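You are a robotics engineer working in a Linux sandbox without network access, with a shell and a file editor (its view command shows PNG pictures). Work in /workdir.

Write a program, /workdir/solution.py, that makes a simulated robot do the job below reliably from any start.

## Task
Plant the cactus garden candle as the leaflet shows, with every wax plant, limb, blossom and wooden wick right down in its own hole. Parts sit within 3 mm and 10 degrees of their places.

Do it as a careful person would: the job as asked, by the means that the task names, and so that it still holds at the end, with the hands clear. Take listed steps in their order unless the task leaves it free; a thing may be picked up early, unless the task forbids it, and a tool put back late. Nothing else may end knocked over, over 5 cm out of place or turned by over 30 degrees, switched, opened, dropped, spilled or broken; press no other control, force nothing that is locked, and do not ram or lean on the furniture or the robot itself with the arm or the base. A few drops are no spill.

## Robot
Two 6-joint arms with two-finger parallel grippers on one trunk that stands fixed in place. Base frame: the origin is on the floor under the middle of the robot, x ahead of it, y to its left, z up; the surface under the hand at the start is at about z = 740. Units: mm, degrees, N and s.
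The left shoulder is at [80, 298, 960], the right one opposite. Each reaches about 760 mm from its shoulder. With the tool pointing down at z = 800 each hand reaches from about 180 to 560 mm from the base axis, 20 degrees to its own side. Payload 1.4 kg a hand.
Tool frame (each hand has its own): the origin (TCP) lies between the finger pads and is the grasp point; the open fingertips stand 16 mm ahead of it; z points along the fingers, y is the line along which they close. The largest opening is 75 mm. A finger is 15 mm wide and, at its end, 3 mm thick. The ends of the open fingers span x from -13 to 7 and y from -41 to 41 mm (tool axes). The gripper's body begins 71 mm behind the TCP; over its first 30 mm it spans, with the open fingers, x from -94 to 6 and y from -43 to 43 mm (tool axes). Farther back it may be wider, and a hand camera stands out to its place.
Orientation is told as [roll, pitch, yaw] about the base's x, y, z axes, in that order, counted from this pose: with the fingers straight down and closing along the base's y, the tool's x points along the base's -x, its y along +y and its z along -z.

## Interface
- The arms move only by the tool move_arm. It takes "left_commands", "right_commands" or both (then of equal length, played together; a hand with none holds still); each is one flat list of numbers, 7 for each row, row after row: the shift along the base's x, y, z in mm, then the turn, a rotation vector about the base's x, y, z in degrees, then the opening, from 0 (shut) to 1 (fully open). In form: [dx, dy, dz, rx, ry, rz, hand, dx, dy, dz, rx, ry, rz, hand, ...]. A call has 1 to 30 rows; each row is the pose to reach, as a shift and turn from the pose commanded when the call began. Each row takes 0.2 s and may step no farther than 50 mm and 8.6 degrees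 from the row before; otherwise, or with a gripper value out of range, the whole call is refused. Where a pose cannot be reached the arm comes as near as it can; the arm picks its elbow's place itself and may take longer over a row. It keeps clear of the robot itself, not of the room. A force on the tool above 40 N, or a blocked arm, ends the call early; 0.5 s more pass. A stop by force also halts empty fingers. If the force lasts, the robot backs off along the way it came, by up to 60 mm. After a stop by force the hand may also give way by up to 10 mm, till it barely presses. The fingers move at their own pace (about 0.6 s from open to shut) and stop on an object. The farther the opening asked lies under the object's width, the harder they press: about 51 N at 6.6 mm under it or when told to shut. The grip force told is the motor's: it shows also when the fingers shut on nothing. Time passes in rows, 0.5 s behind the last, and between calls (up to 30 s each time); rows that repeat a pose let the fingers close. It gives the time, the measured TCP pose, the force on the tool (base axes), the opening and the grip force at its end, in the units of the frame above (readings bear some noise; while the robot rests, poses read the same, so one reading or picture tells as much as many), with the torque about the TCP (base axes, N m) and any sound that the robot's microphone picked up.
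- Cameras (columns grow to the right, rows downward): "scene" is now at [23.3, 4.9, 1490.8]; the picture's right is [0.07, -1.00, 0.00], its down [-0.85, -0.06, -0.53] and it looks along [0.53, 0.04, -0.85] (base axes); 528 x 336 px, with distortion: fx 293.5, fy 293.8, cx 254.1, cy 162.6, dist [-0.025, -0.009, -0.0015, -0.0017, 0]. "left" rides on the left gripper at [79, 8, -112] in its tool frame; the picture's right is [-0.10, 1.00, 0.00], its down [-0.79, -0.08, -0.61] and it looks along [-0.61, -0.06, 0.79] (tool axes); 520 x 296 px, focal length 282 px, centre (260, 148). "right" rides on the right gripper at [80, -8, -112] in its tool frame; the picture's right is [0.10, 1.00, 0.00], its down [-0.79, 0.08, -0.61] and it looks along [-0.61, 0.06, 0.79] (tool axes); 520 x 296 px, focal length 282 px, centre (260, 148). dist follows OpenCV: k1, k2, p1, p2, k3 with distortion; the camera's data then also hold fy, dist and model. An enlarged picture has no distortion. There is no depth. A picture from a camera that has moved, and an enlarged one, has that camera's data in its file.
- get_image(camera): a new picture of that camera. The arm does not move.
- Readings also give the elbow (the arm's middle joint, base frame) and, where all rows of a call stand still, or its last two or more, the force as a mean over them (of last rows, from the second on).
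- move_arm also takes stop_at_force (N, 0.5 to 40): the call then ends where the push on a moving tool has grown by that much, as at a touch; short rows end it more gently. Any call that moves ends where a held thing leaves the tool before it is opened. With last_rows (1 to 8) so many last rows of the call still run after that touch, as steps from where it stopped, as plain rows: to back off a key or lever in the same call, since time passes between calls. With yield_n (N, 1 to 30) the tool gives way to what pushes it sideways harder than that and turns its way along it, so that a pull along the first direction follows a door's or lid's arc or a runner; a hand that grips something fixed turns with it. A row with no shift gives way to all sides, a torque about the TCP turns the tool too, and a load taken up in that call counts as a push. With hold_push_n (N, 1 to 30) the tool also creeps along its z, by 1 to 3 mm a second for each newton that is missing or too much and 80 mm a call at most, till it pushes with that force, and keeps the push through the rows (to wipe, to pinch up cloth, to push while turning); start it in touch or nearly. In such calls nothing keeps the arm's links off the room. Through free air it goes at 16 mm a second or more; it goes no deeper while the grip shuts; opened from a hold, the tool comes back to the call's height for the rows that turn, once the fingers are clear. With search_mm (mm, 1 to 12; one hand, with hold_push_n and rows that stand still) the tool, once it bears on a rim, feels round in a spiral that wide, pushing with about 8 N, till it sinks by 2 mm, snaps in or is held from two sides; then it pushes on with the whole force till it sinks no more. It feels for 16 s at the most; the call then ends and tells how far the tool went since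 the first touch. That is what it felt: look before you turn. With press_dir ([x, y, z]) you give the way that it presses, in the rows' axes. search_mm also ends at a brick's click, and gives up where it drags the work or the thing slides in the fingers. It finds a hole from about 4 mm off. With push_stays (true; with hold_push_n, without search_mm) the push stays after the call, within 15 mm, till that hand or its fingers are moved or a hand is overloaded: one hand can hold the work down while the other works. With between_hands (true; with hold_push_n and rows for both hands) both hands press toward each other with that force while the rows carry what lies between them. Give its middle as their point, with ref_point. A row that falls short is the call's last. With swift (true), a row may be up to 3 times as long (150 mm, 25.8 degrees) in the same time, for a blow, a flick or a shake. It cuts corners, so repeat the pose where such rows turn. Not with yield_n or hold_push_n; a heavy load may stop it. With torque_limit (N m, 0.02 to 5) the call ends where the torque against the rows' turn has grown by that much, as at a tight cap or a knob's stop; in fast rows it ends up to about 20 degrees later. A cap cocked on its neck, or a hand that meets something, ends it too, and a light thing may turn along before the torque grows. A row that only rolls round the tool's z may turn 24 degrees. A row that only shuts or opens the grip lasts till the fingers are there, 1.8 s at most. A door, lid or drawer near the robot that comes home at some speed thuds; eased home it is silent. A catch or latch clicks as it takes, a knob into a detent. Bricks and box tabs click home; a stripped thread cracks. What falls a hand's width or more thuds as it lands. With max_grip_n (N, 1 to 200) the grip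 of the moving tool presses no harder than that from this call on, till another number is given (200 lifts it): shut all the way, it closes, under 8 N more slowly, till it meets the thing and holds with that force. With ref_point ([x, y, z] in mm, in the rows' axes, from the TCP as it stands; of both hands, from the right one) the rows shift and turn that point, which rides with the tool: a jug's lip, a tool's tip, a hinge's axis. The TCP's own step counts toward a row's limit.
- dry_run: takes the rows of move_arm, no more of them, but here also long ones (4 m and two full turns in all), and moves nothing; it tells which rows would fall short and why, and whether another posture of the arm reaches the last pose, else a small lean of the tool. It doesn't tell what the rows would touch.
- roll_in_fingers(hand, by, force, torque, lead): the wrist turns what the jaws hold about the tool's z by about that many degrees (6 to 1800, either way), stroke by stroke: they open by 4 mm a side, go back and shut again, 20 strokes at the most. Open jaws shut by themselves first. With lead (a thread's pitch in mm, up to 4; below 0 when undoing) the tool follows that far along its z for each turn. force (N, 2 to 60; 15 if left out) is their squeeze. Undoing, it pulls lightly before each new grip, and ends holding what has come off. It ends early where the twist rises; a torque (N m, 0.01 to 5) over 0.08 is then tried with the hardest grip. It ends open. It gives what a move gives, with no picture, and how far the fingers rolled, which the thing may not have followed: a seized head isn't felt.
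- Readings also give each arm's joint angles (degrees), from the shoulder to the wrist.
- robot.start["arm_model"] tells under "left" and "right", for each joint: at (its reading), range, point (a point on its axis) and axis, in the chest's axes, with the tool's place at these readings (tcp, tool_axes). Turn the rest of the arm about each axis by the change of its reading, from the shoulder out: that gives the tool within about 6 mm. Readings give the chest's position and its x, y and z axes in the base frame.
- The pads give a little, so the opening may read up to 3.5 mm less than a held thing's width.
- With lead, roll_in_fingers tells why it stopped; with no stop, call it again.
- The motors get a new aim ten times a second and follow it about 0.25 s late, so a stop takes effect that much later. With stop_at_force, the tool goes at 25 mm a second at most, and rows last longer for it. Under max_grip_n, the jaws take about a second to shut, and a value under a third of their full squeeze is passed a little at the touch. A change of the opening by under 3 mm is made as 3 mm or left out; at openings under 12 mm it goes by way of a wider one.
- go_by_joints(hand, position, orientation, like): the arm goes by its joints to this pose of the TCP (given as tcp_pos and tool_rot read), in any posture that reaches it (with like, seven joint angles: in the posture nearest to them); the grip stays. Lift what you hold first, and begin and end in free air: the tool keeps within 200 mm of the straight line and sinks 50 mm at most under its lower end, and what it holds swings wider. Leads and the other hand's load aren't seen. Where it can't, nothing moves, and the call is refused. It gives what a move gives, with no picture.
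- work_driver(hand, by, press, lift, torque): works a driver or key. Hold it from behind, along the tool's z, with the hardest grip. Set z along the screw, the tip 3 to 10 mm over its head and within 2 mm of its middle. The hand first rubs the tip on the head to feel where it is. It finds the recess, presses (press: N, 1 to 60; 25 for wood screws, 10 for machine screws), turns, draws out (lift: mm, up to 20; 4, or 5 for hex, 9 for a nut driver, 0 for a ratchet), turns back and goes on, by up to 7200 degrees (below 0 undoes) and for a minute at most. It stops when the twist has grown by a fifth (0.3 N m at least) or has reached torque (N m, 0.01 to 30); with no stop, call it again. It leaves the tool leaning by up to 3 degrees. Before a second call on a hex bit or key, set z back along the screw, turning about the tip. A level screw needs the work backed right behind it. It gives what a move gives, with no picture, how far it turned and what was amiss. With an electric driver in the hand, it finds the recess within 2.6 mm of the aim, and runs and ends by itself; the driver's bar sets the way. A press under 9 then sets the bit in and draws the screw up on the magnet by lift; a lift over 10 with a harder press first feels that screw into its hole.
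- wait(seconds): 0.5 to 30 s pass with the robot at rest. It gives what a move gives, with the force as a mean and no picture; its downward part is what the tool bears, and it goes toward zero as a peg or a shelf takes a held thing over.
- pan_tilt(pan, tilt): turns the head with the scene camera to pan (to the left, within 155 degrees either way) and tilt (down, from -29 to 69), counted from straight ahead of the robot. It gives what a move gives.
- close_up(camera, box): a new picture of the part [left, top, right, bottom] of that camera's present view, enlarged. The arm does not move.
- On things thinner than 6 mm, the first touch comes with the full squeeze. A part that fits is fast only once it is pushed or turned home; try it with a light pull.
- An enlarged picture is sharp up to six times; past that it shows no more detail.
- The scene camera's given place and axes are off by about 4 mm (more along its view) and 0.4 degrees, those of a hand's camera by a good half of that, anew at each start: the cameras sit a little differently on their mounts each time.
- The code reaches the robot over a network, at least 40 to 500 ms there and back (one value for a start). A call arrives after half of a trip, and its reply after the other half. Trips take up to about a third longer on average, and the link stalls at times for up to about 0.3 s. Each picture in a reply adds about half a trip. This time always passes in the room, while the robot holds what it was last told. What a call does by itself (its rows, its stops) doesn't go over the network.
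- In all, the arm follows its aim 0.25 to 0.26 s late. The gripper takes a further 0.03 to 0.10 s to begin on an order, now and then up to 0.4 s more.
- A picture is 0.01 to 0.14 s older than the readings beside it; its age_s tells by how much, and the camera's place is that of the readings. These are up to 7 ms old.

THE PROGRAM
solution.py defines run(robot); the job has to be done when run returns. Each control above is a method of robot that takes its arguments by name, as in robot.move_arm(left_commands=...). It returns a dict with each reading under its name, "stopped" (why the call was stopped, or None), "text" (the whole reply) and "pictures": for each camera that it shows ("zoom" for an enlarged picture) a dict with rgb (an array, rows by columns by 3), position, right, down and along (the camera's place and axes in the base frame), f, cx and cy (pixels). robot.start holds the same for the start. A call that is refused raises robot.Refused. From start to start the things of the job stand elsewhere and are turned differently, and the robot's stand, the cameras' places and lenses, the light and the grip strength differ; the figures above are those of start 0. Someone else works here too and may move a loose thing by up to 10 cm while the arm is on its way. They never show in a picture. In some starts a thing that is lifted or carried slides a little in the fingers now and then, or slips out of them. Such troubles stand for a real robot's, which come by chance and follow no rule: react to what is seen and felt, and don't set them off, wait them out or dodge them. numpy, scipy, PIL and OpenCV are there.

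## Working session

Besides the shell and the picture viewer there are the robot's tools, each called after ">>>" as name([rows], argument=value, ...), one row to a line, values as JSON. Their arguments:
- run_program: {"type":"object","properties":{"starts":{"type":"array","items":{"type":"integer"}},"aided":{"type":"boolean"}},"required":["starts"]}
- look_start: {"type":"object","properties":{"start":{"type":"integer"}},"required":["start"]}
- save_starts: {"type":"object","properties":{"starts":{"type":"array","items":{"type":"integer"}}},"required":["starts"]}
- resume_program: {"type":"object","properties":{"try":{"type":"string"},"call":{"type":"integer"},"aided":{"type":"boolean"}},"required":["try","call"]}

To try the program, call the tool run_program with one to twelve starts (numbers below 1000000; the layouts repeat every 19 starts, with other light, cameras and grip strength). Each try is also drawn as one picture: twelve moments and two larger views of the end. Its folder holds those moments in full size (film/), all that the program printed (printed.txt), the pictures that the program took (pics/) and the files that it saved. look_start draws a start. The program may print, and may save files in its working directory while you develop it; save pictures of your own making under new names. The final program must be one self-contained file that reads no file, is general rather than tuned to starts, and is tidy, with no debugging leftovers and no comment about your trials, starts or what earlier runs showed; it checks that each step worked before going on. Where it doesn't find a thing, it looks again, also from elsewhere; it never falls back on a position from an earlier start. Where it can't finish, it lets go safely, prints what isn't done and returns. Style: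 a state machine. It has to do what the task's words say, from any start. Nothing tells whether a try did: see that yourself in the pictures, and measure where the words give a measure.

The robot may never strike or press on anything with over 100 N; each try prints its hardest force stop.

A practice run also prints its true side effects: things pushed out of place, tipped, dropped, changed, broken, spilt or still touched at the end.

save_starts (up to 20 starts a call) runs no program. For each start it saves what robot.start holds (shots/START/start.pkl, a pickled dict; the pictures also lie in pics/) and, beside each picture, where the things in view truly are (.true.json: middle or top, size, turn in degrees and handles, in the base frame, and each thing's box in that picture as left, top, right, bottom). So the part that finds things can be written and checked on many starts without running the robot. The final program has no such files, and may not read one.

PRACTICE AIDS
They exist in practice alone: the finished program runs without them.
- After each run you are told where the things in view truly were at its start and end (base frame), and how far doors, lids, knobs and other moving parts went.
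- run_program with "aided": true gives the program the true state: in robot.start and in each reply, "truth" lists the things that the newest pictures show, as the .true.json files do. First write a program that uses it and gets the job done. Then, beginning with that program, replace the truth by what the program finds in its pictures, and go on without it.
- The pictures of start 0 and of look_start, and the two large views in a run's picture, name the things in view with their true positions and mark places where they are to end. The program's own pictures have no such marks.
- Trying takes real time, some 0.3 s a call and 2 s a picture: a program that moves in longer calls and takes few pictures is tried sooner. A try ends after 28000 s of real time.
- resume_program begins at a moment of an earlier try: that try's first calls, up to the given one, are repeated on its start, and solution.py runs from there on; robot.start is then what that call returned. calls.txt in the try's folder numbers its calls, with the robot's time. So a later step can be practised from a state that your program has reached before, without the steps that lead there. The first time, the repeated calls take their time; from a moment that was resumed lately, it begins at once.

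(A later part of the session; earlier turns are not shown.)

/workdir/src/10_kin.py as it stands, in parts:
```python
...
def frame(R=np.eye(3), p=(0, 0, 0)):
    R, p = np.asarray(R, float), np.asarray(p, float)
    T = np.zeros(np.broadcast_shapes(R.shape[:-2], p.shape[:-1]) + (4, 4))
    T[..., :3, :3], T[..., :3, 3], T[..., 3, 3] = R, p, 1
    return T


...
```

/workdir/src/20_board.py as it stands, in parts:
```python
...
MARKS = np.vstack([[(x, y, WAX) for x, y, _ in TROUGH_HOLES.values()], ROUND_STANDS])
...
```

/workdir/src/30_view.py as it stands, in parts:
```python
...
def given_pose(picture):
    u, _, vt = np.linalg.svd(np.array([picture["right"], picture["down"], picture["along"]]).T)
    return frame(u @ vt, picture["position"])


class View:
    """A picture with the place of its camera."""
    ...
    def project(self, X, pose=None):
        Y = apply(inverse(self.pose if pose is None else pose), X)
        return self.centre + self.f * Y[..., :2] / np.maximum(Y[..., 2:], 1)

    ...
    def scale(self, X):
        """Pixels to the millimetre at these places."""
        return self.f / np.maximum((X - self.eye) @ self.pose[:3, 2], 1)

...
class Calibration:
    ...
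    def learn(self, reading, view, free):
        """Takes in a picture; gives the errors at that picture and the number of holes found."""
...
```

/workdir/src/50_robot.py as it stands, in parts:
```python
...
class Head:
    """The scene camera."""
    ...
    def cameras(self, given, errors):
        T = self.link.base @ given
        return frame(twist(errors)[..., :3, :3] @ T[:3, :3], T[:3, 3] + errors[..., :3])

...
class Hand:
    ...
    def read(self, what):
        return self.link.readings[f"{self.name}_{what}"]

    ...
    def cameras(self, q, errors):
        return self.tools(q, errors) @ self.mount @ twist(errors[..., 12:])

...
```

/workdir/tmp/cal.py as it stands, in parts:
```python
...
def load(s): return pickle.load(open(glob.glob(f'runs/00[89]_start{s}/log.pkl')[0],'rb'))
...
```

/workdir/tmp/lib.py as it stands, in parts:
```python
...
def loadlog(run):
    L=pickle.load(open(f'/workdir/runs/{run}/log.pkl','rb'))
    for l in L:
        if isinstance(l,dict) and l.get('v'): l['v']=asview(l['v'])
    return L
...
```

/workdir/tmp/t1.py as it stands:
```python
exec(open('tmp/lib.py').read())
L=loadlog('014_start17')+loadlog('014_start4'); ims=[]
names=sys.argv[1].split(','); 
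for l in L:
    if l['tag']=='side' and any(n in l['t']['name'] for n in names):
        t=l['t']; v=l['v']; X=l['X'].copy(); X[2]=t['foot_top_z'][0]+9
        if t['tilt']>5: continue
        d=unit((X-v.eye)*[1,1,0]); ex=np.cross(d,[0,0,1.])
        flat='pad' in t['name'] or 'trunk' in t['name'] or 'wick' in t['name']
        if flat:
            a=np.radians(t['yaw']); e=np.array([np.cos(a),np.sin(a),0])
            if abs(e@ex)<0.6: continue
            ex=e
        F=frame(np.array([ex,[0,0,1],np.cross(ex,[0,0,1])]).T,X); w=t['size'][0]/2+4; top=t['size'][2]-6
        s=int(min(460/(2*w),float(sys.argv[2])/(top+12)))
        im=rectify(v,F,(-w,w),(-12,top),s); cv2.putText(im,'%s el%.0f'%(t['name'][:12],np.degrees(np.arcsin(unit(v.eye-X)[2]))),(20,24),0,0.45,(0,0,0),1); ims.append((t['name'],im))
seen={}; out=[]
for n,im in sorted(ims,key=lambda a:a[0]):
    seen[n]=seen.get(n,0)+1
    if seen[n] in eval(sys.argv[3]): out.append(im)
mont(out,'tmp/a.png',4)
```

View /workdir/tmp/a.png

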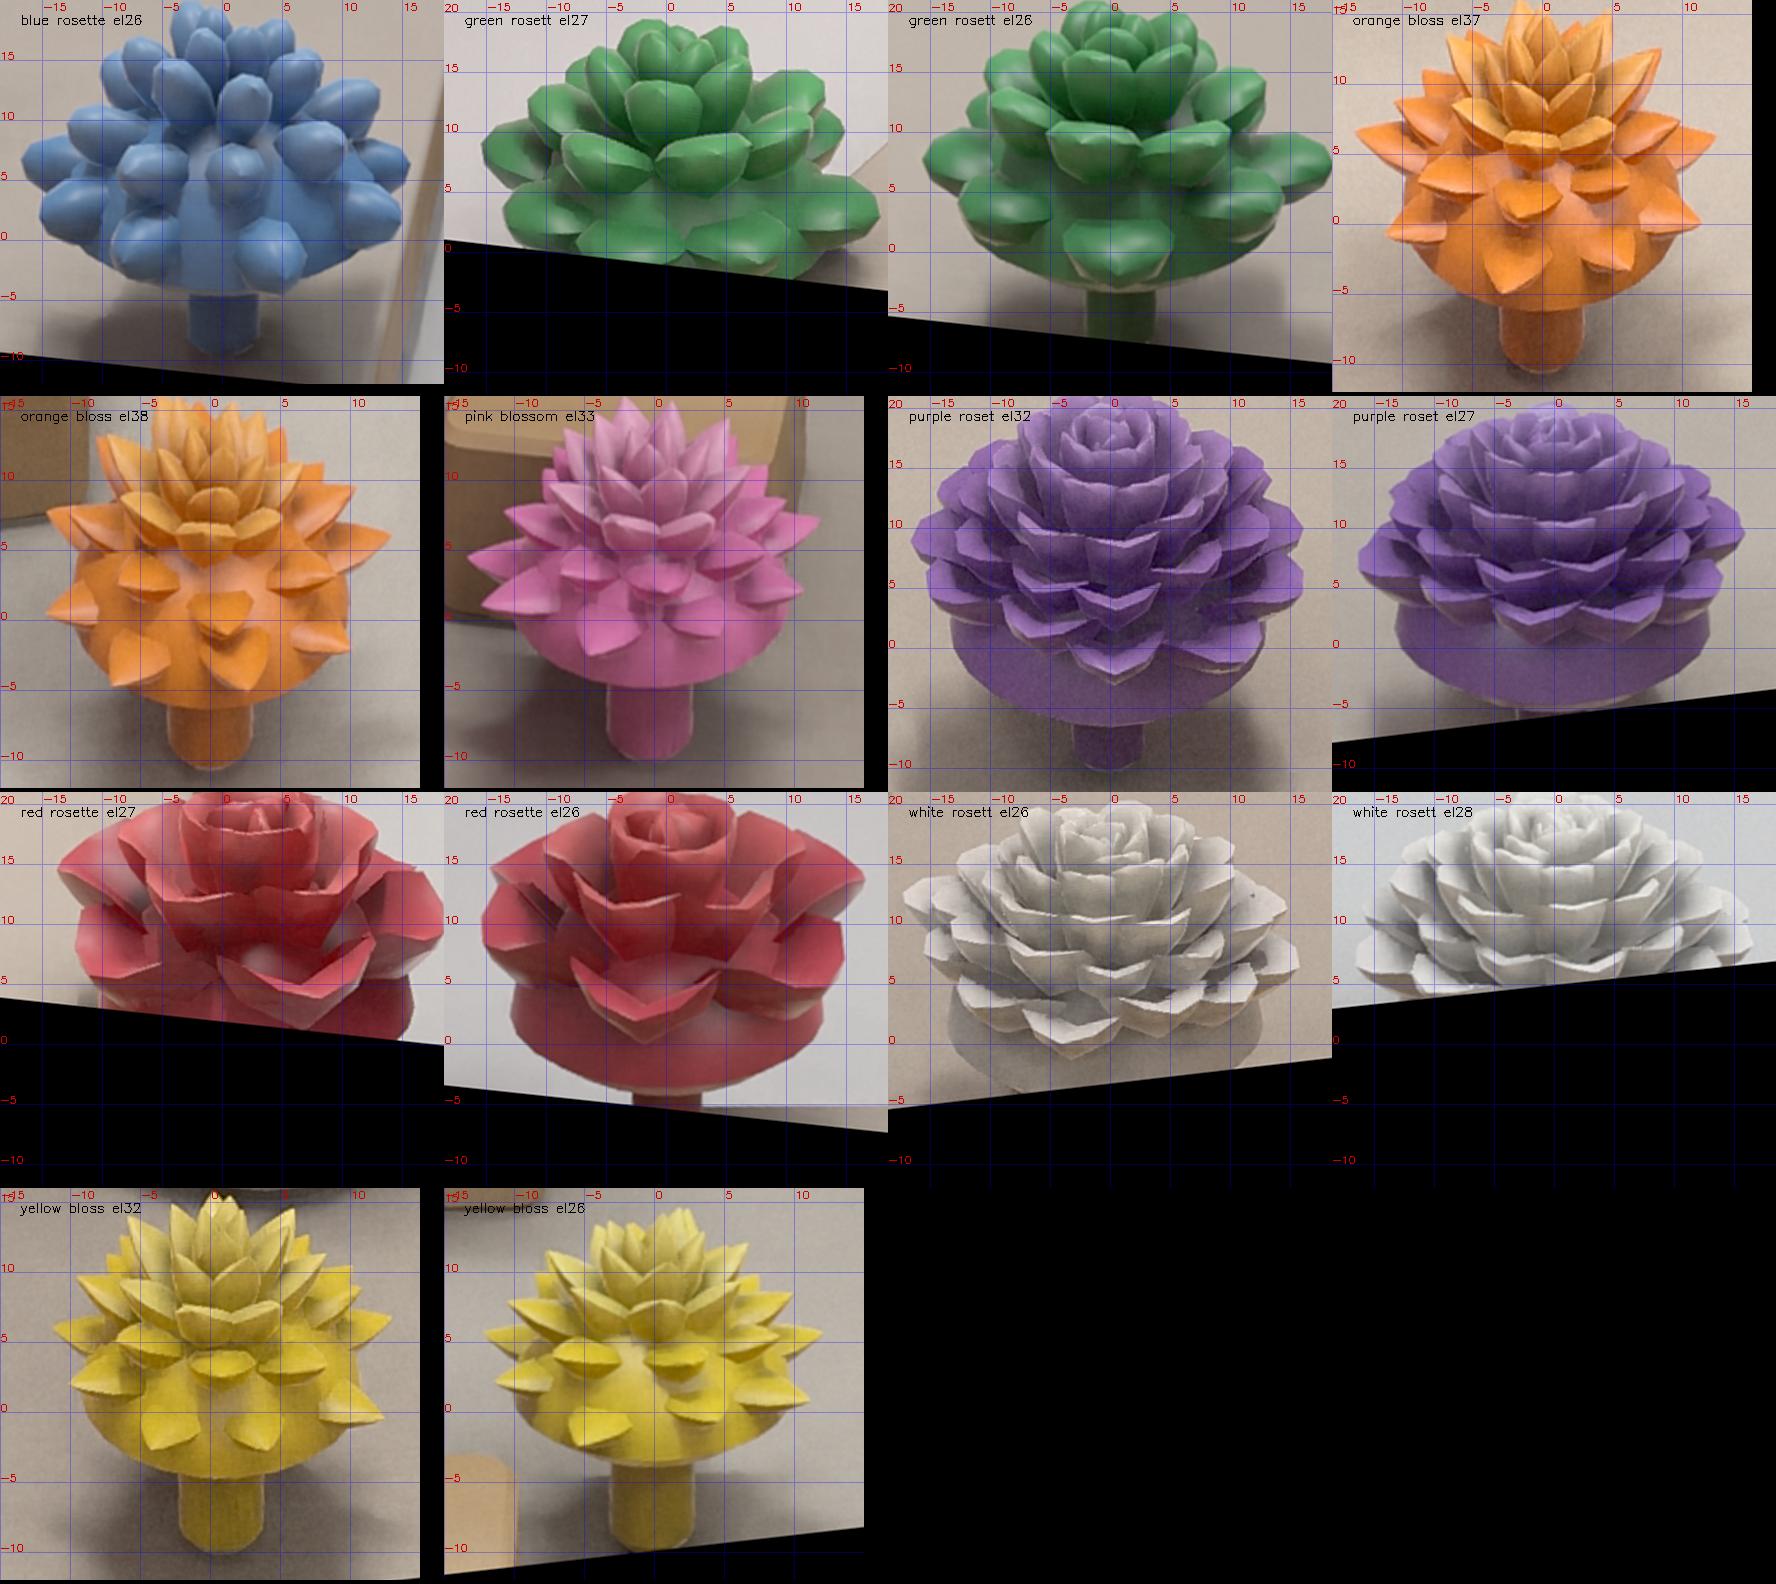

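```bash
cd /workdir && python tmp/t1.py barrel,arm,pad,trunk,wick 520 '(1,2)'
```

```text
(no output)
```

View /workdir/tmp/a.png

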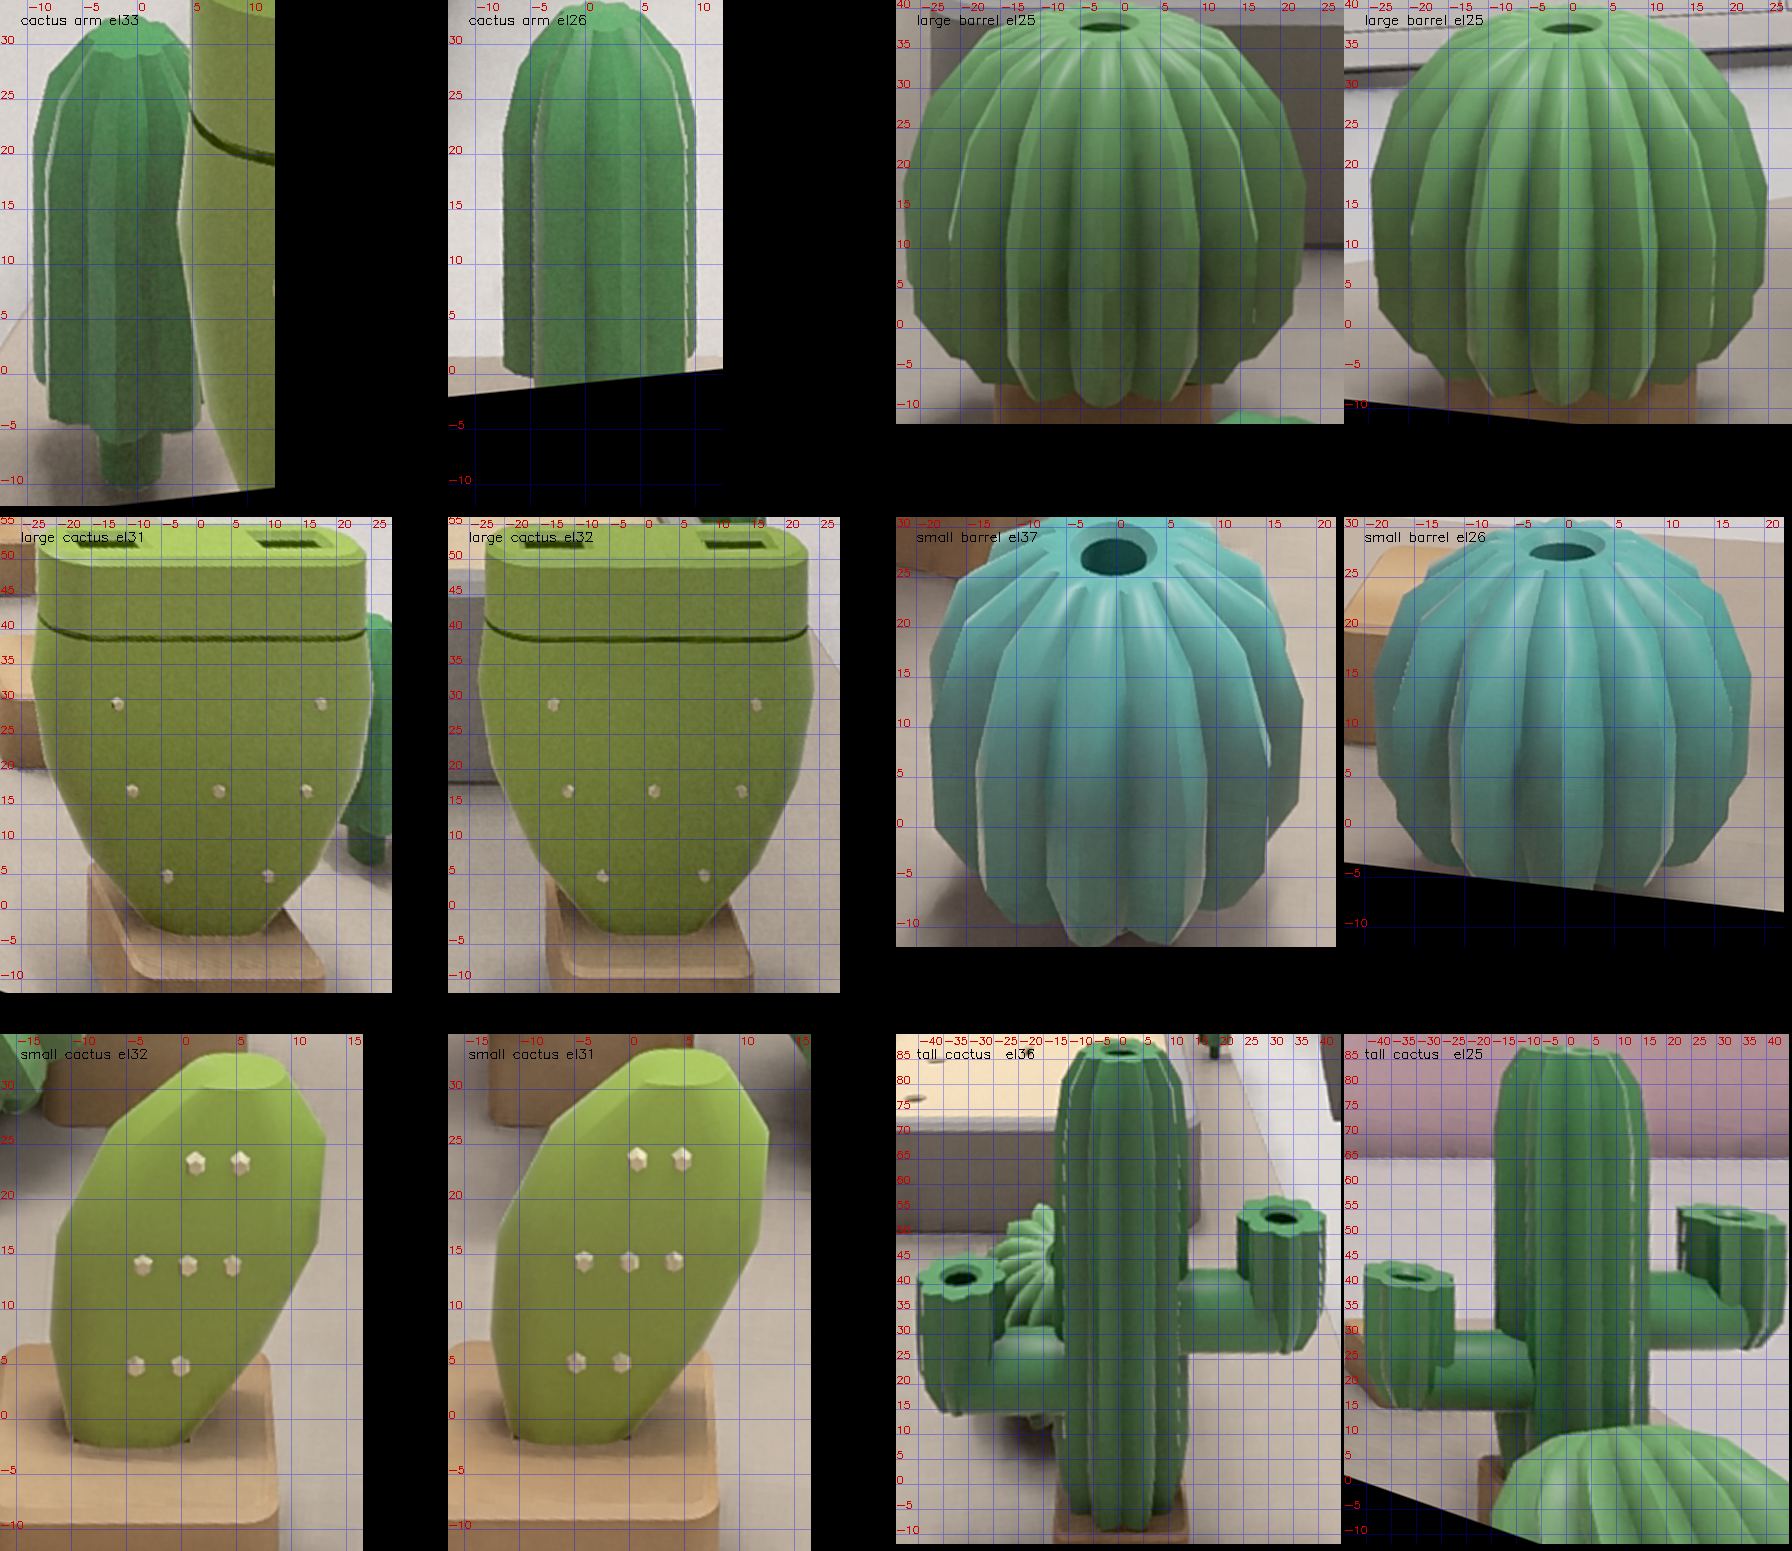

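```bash
cd /workdir && cat > src/25_shapes.py <<'EOF'


# --------------------------------------------------------------- the parts
# A part's frame has its origin on the top of its peg and z along its axis.
class Solid:
    """A convex body. Each corner may tell how far the true outline strays from it."""

    def __init__(self, points):
        points = np.asarray(points, float)
        hull = ConvexHull(points[:, :3])
        self.corners = points[hull.vertices, :3]
        self.stray = points[hull.vertices, 3] if points.shape[1] > 3 else np.zeros(len(hull.vertices))
        self.planes = np.unique(hull.equations.round(4), axis=0)


def ring(z, rx, stray=0.2, ry=None, x=0.0):
    a = np.arange(20) * np.pi / 10
    return np.c_[x + rx * np.cos(a), (ry or rx) * np.sin(a), np.full(20, z), np.full(20, stray)]


def turned(*profile, x=0.0):
    """A round body from rows of height, radius and, if it is ragged, stray."""
    return Solid(np.vstack([ring(*row, x=x) for row in profile]))


def block(xs, ys, zs):
    return Solid([(x, y, z, 0.15) for x in xs for y in ys for z in zs])


def flat_peg(width, thickness):
    return Solid([(sx * (width / 2 - cut), sy * (thickness / 2 - cut), z, 0.15)
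                  for sx in (-1, 1) for sy in (-1, 1) for z, cut in ((1, 0), (-8, 0), (-9, 1))])


def branch(x, z):
    across = np.vstack([ring(end, 7.3, 0.4) for end in (0, x)])[:, [2, 1, 0, 3]] + [0, 0, z - 17, 0]
    return [Solid(across), turned((z - 23, 6, 0.6), (z - 18, 8.3, 0.4), (z, 8.3, 0.3), x=x)]


def rosette(*head):
    return [PEG, turned((0, 10.5), (1.5, 13), (3.5, 13)), turned(*head)]


PEG = turned((1, 3, 0.12), (-8, 3, 0.12), (-9, 2, 0.12))
SOLIDS = {
    "large barrel": [PEG, turned((0, 16.5, 0.5), (4, 21, 0.4), (10, 23.6, 0.4), (17, 24, 0.4), (26, 21, 0.4),
                                 (33, 14.5, 0.4), (38, 5, 0.4))],
    "small barrel": [PEG, turned((0, 12.5, 0.5), (3, 16, 0.4), (8, 17.8, 0.4), (13, 18, 0.4), (20, 15, 0.4),
                                 (25, 10, 0.4), (28, 4.5, 0.4))],
    "trunk": [flat_peg(12, 5), turned((0, 12.7, 0.4), (76, 12.7, 0.4), (82, 10.8, 0.4), (87, 6.5, 0.4)),
              *branch(-32, 41), *branch(32, 53)],
    "large pad": [flat_peg(12, 5), Solid(np.vstack(
        [ring(z, rx, 0.25, ry) for z, rx, ry in ((0, 10, 5), (8, 16.5, 6.3), (18, 21.5, 7), (33, 24, 7))]
        + [ring(z, 7, x=x) for z in (43, 53) for x in (-16, 16)]))],
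    "small pad": [flat_peg(8, 4), Solid(np.vstack(
        [ring(z, rx, 0.25, ry, x) for z, rx, ry, x in ((0, 6, 3.6, 0), (7, 9.3, 4.6, 2), (16, 11.9, 5, 5.1),
                                                      (26, 10, 4.4, 7.6), (32, 4, 2.5, 9.5))]))],
    "wick": [block((-6, 6), (-1, 1), (-11, 23))],
    "arm": [PEG, turned((0, 8.3, 0.3), (21, 8.3, 0.3), (27, 6.8, 0.3), (31, 3.8, 0.3))],
    "blossom": [PEG, turned((0, 7), (1.3, 9.3), (2.5, 9.3)), turned((3.5, 10.8, 1), (6, 11, 1), (11, 6.5, 1), (14, 2, 1))],
    "leafy rosette": rosette((4.5, 14, 1), (7, 15.3, 1), (12, 12, 1), (17.5, 4, 1)),
    "plump rosette": rosette((3, 14, 1), (6, 15.3, 1), (12, 11, 1), (18, 4, 1)),
    "rose": rosette((5, 13, 1), (10, 15, 1), (15, 12, 1), (18, 5, 1)),
}
EOF
cat > tmp/t1.py <<'EOF'
exec(open('tmp/lib.py').read())
KIND={'large barrel cactus':'large barrel','small barrel cactus':'small barrel','tall cactus trunk':'trunk','large cactus pad':'large pad','small cactus pad':'small pad','wooden wick':'wick','cactus arm':'arm',
 'purple rosette':'leafy rosette','white rosette':'leafy rosette','green rosette':'plump rosette','blue rosette':'plump rosette','red rosette':'rose','pink blossom':'blossom','yellow blossom':'blossom','orange blossom':'blossom'}
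def chroma(rgb): 
    L=np.log(cv2.GaussianBlur(rgb.astype(np.float32),(0,0),1)+4); return np.stack([L[...,0]-L[...,1],L[...,2]-L[...,1],np.exp(L.max(-1))],-1)
ST={}
def add(n,cam,v,X,r):
    uv=v.project(X); m=np.zeros(v.rgb.shape[:2],np.uint8); cv2.circle(m,tuple(int(a) for a in uv),max(int(r*v.scale(X)),1),1,-1)
    if m.sum(): ST.setdefault((n,cam),[]).append(np.median(chroma(v.rgb)[m>0],0))
for s in range(19):
    L=pickle.load(open(glob.glob(f'runs/00[89]_start{s}/log.pkl')[0],'rb')); C0=L[-1]['C']*[1,1,0]
    link=type('L',(),{})(); link.base=frame(p=-C0); head=Head(link)
    for l in [l for l in L if l['tag']=='trough']+[l for l in L if l['tag']=='tile']:
        v=View(l['pic'],head.cameras(given_pose(l['pic']),head.calibration.errors)); head.calibration.learn(v.given,v,np.ones(len(MARKS),bool))
    print(s,head.calibration.errors,len(head.calibration.sightings),end='; ')
    for l in L:
        if 'pic' not in l or l['cam']!='scene': continue
        v=View(l['pic'],head.cameras(given_pose(l['pic']),head.calibration.errors))
        if isinstance(l['tag'],dict) and l['tag']['name'] in KIND:
            n=l['tag']['name']; add(n,'scene',v,np.array(l['tag']['centre'])-C0+[0,0,8*(n=='wooden wick')],2.5 if n=='wooden wick' else 6)
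        if l['tag']=='trough':
            add('wax','scene',v,np.array([0,0,783.]),15); add('board','scene',v,np.array([-90,0,749.]),10); add('rim','scene',v,np.array([-56,0,785.]),1); add('side','scene',v,np.array([-59,0,765.]),3)
        if l['tag']=='tile':
            add('wood','scene',v,np.array([-150,-208,763.]),2);add('woodside','scene',v,np.array([-163,-200,756.]),2); add('table','scene',v,np.array([-245,0,740.]),8)
for run in('014_start17','014_start4'):
    for l in loadlog(run):
        if l['tag']=='side': n=l['t']['name']; add(n,'hand',l['v'],l['X']+[0,0,8*(n=='wooden wick')],2.5 if n=='wooden wick' else 6)
print()
for k in sorted(ST): a=np.array(ST[k]); print(k,len(a),np.percentile(a[:,0],[5,50,95]),np.percentile(a[:,1],[5,50,95]),np.percentile(a[:,2],[5,50,95]).round(),np.percentile(np.degrees(np.arctan2(a[:,1],a[:,0])),[5,50,95]).round())
EOF
python tmp/t1.py
```

```text
0 [ 2.56  1.5  -2.16 -0.02 -0.34 -0.28] 3; 1 [ -0.67  -8.19 -10.29   0.61  -0.44   0.03] 2; 2 [ 7.39  4.14  2.47  0.1  -0.26 -0.58] 3; 3 [-3.08 -0.45 -1.26  0.23  0.12  0.44] 2; 4 [-6.69 -3.22  1.41  0.36  0.21  0.18] 2; 5 [ 8.99 -1.39 -9.74  0.31  0.22 -0.12] 3; 6 [-1.33  3.63 -4.69  0.2   0.12  0.34] 2; 7 [-0.86 -1.57  1.51 -0.16  0.05 -0.02] 3; 8 [-1.96 -2.56 -2.41  0.1   0.04  0.33] 3; 9 [-2.08  0.01  4.15  0.38  0.06 -0.86] 2; 10 [ 8.   -1.1  -6.29  0.07 -0.09 -0.18] 2; 11 [-4.83 -1.54  1.19  0.03 -0.23 -0.26] 2; 12 [ 2.25  1.78 -0.48  0.14  0.03 -0.25] 2; 13 [ 1.71  1.43 -0.54  0.09  0.08 -0.24] 3; 14 [-3.39 -1.3   8.73  0.12 -0.    0.25] 2; 15 [ 1.5  -1.27 -0.91 -0.17  0.1  -0.19] 3; 16 [  3.55   2.43 -11.03   0.04   0.19  -0.39] 3; 17 [ 1.44  1.51 -0.07 -0.5  -0.08  0.01] 2; 18 [-1.61 -5.1  -1.34  0.08 -0.05  0.16] 3; 
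('blue rosette', 'hand') 3 [-0.33 -0.31 -0.31] [0.33 0.34 0.35] [ 99. 102. 106.] [132. 133. 133.]
('blue rosette', 'scene') 19 [-0.39 -0.34 -0.3 ] [0.26 0.29 0.31] [124. 143. 170.] [138. 141. 143.]
('board', 'scene') 19 [0.04 0.08 0.1 ] [-0.13 -0.09 -0.07] [168. 184. 201.] [-65. -53. -43.]
('cactus arm', 'hand') 12 [-0.6  -0.52  0.11] [-0.63 -0.57 -0.2 ] [ 64.  79. 156.] [-138. -131.  -61.]
('cactus arm', 'scene') 38 [-0.66 -0.57 -0.52] [-0.63 -0.58 -0.52] [ 90. 108. 153.] [-141. -135. -131.]
('green rosette', 'hand') 6 [-0.7  -0.64 -0.62] [-0.6  -0.58 -0.58] [52. 61. 79.] [-139. -138. -137.]
('green rosette', 'scene') 19 [-0.82 -0.75 -0.68] [-0.65 -0.61 -0.58] [ 97. 108. 120.] [-143. -141. -138.]
('large barrel cactus', 'hand') 6 [-0.5  -0.46 -0.41] [-0.65 -0.62 -0.53] [ 69.  81. 104.] [-131. -128. -123.]
('large barrel cactus', 'scene') 19 [-0.55 -0.51 -0.45] [-0.64 -0.59 -0.55] [109. 163. 194.] [-134. -131. -127.]
('large cactus pad', 'hand') 6 [-0.18 -0.14 -0.12] [-1.01 -0.98 -0.96] [ 89.  94. 116.] [-101.  -98.  -97.]
('large cactus pad', 'scene') 19 [-0.16 -0.12 -0.09] [-0.91 -0.82 -0.73] [118. 132. 143.] [-101.  -98.  -96.]
('orange blossom', 'hand') 6 [0.71 0.76 0.79] [-1.1  -1.05 -1.01] [130. 156. 191.] [-57. -54. -52.]
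('orange blossom', 'scene') 19 [0.57 0.63 0.68] [-1.07 -1.01 -0.92] [176. 199. 211.] [-59. -58. -55.]
('pink blossom', 'hand') 6 [0.77 0.84 0.87] [0.41 0.45 0.47] [132. 157. 213.] [28. 28. 29.]
('pink blossom', 'scene') 19 [0.63 0.72 0.8 ] [0.31 0.36 0.45] [166. 181. 213.] [25. 28. 30.]
('purple rosette', 'hand') 6 [0.46 0.5  0.54] [0.67 0.71 0.75] [55. 63. 69.] [52. 55. 58.]
('purple rosette', 'scene') 19 [0.32 0.36 0.39] [0.5  0.55 0.58] [ 80.  98. 116.] [53. 56. 61.]
('red rosette', 'hand') 6 [1.14 1.18 1.44] [0.04 0.07 0.1 ] [74. 81. 90.] [2. 3. 4.]
('red rosette', 'scene') 19 [0.94 1.   1.09] [-0.03  0.01  0.06] [114. 125. 140.] [-1.  1.  3.]
('rim', 'scene') 19 [0.03 0.08 0.11] [-0.24 -0.22 -0.17] [229. 250. 259.] [-81. -69. -62.]
('side', 'scene') 19 [0.06 0.11 0.13] [-0.13 -0.08 -0.06] [ 98. 110. 121.] [-47. -41. -34.]
('small barrel cactus', 'hand') 6 [-0.69 -0.66 -0.58] [-0.09 -0.06 -0.04] [ 83.  93. 110.] [-177. -174. -172.]
('small barrel cactus', 'scene') 19 [-0.76 -0.73 -0.69] [-0.09 -0.06 -0.04] [137. 154. 169.] [-177. -175. -173.]
('small cactus pad', 'hand') 12 [-0.13 -0.1  -0.07] [-0.99 -0.98 -0.93] [ 79.  88. 103.] [-97. -96. -94.]
('small cactus pad', 'scene') 38 [-0.15 -0.11 -0.08] [-0.96 -0.92 -0.84] [105. 120. 135.] [-100.  -97.  -95.]
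('table', 'scene') 19 [-0.02  0.02  0.04] [-0.05 -0.01  0.  ] [208. 229. 248.] [-160.  -52.  170.]
('tall cactus trunk', 'hand') 6 [-0.72 -0.69 -0.52] [-0.65 -0.57 -0.53] [ 58.  80. 112.] [-142. -139. -133.]
('tall cactus trunk', 'scene') 19 [-0.82 -0.76 -0.69] [-0.69 -0.62 -0.6 ] [ 96. 133. 152.] [-144. -140. -137.]
('wax', 'scene') 19 [0.02 0.08 0.11] [-0.24 -0.22 -0.17] [232. 251. 259.] [-84. -70. -63.]
('white rosette', 'hand') 6 [0.04 0.07 0.09] [-0.11 -0.08 -0.06] [ 93.  95. 107.] [-56. -49. -46.]
('white rosette', 'scene') 19 [0.01 0.05 0.07] [-0.11 -0.07 -0.05] [125. 139. 153.] [-82. -61. -48.]
('wood', 'scene') 28 [0.12 0.17 0.2 ] [-0.31 -0.28 -0.25] [203. 233. 254.] [-65. -59. -55.]
('wooden wick', 'scene') 9 [0.48 0.55 0.56] [-0.5  -0.48 -0.44] [ 96. 107. 128.] [-43. -42. -40.]
('woodside', 'scene') 26 [0.21 0.26 0.29] [-0.4  -0.36 -0.32] [ 96. 121. 144.] [-57. -55. -52.]
('yellow blossom', 'hand') 6 [0.19 0.22 0.26] [-1.58 -1.5  -1.45] [127. 150. 162.] [-83. -81. -80.]
('yellow blossom', 'scene') 19 [0.13 0.17 0.19] [-1.2  -1.11 -1.02] [168. 188. 211.] [-83. -81. -80.]
```

```bash
cd /workdir && ls -la && cat build.sh && wc -l src/*.py
```

```text
total 80
drwxr-xr-x  9 agent agent  4096 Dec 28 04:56 .
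drwxr-xr-x 22 root  root   4096 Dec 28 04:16 ..
-rw-r--r--  1 agent agent    50 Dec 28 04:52 build.sh
-rw-r--r--  1 agent agent  1411 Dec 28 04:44 mont.py
drwxr-xr-x  2 agent agent  4096 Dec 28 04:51 old
drwxr-xr-x  2 agent agent  4096 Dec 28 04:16 pics
drwxr-xr-x 37 agent agent  4096 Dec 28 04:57 runs
drwxr-xr-x 21 agent agent  4096 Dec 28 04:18 shots
-rw-r--r--  1 agent agent   575 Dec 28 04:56 show.py
-rw-r--r--  1 agent agent 25021 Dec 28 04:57 solution.py
drwxr-xr-x  2 agent agent  4096 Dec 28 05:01 src
drwxr-xr-x  3 agent agent  4096 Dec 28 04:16 start0
drwxr-xr-x  2 agent agent  4096 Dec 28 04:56 tmp
cd /workdir; cat src/[0-9]*.py "$@" > solution.py
    8 src/00_head.py
  121 src/10_kin.py
   18 src/20_board.py
   64 src/25_shapes.py
  175 src/30_view.py
  162 src/50_robot.py
   45 src/dev1.py
   33 src/dev2.py
    5 src/head.py
  119 src/kin.py
  750 total
```

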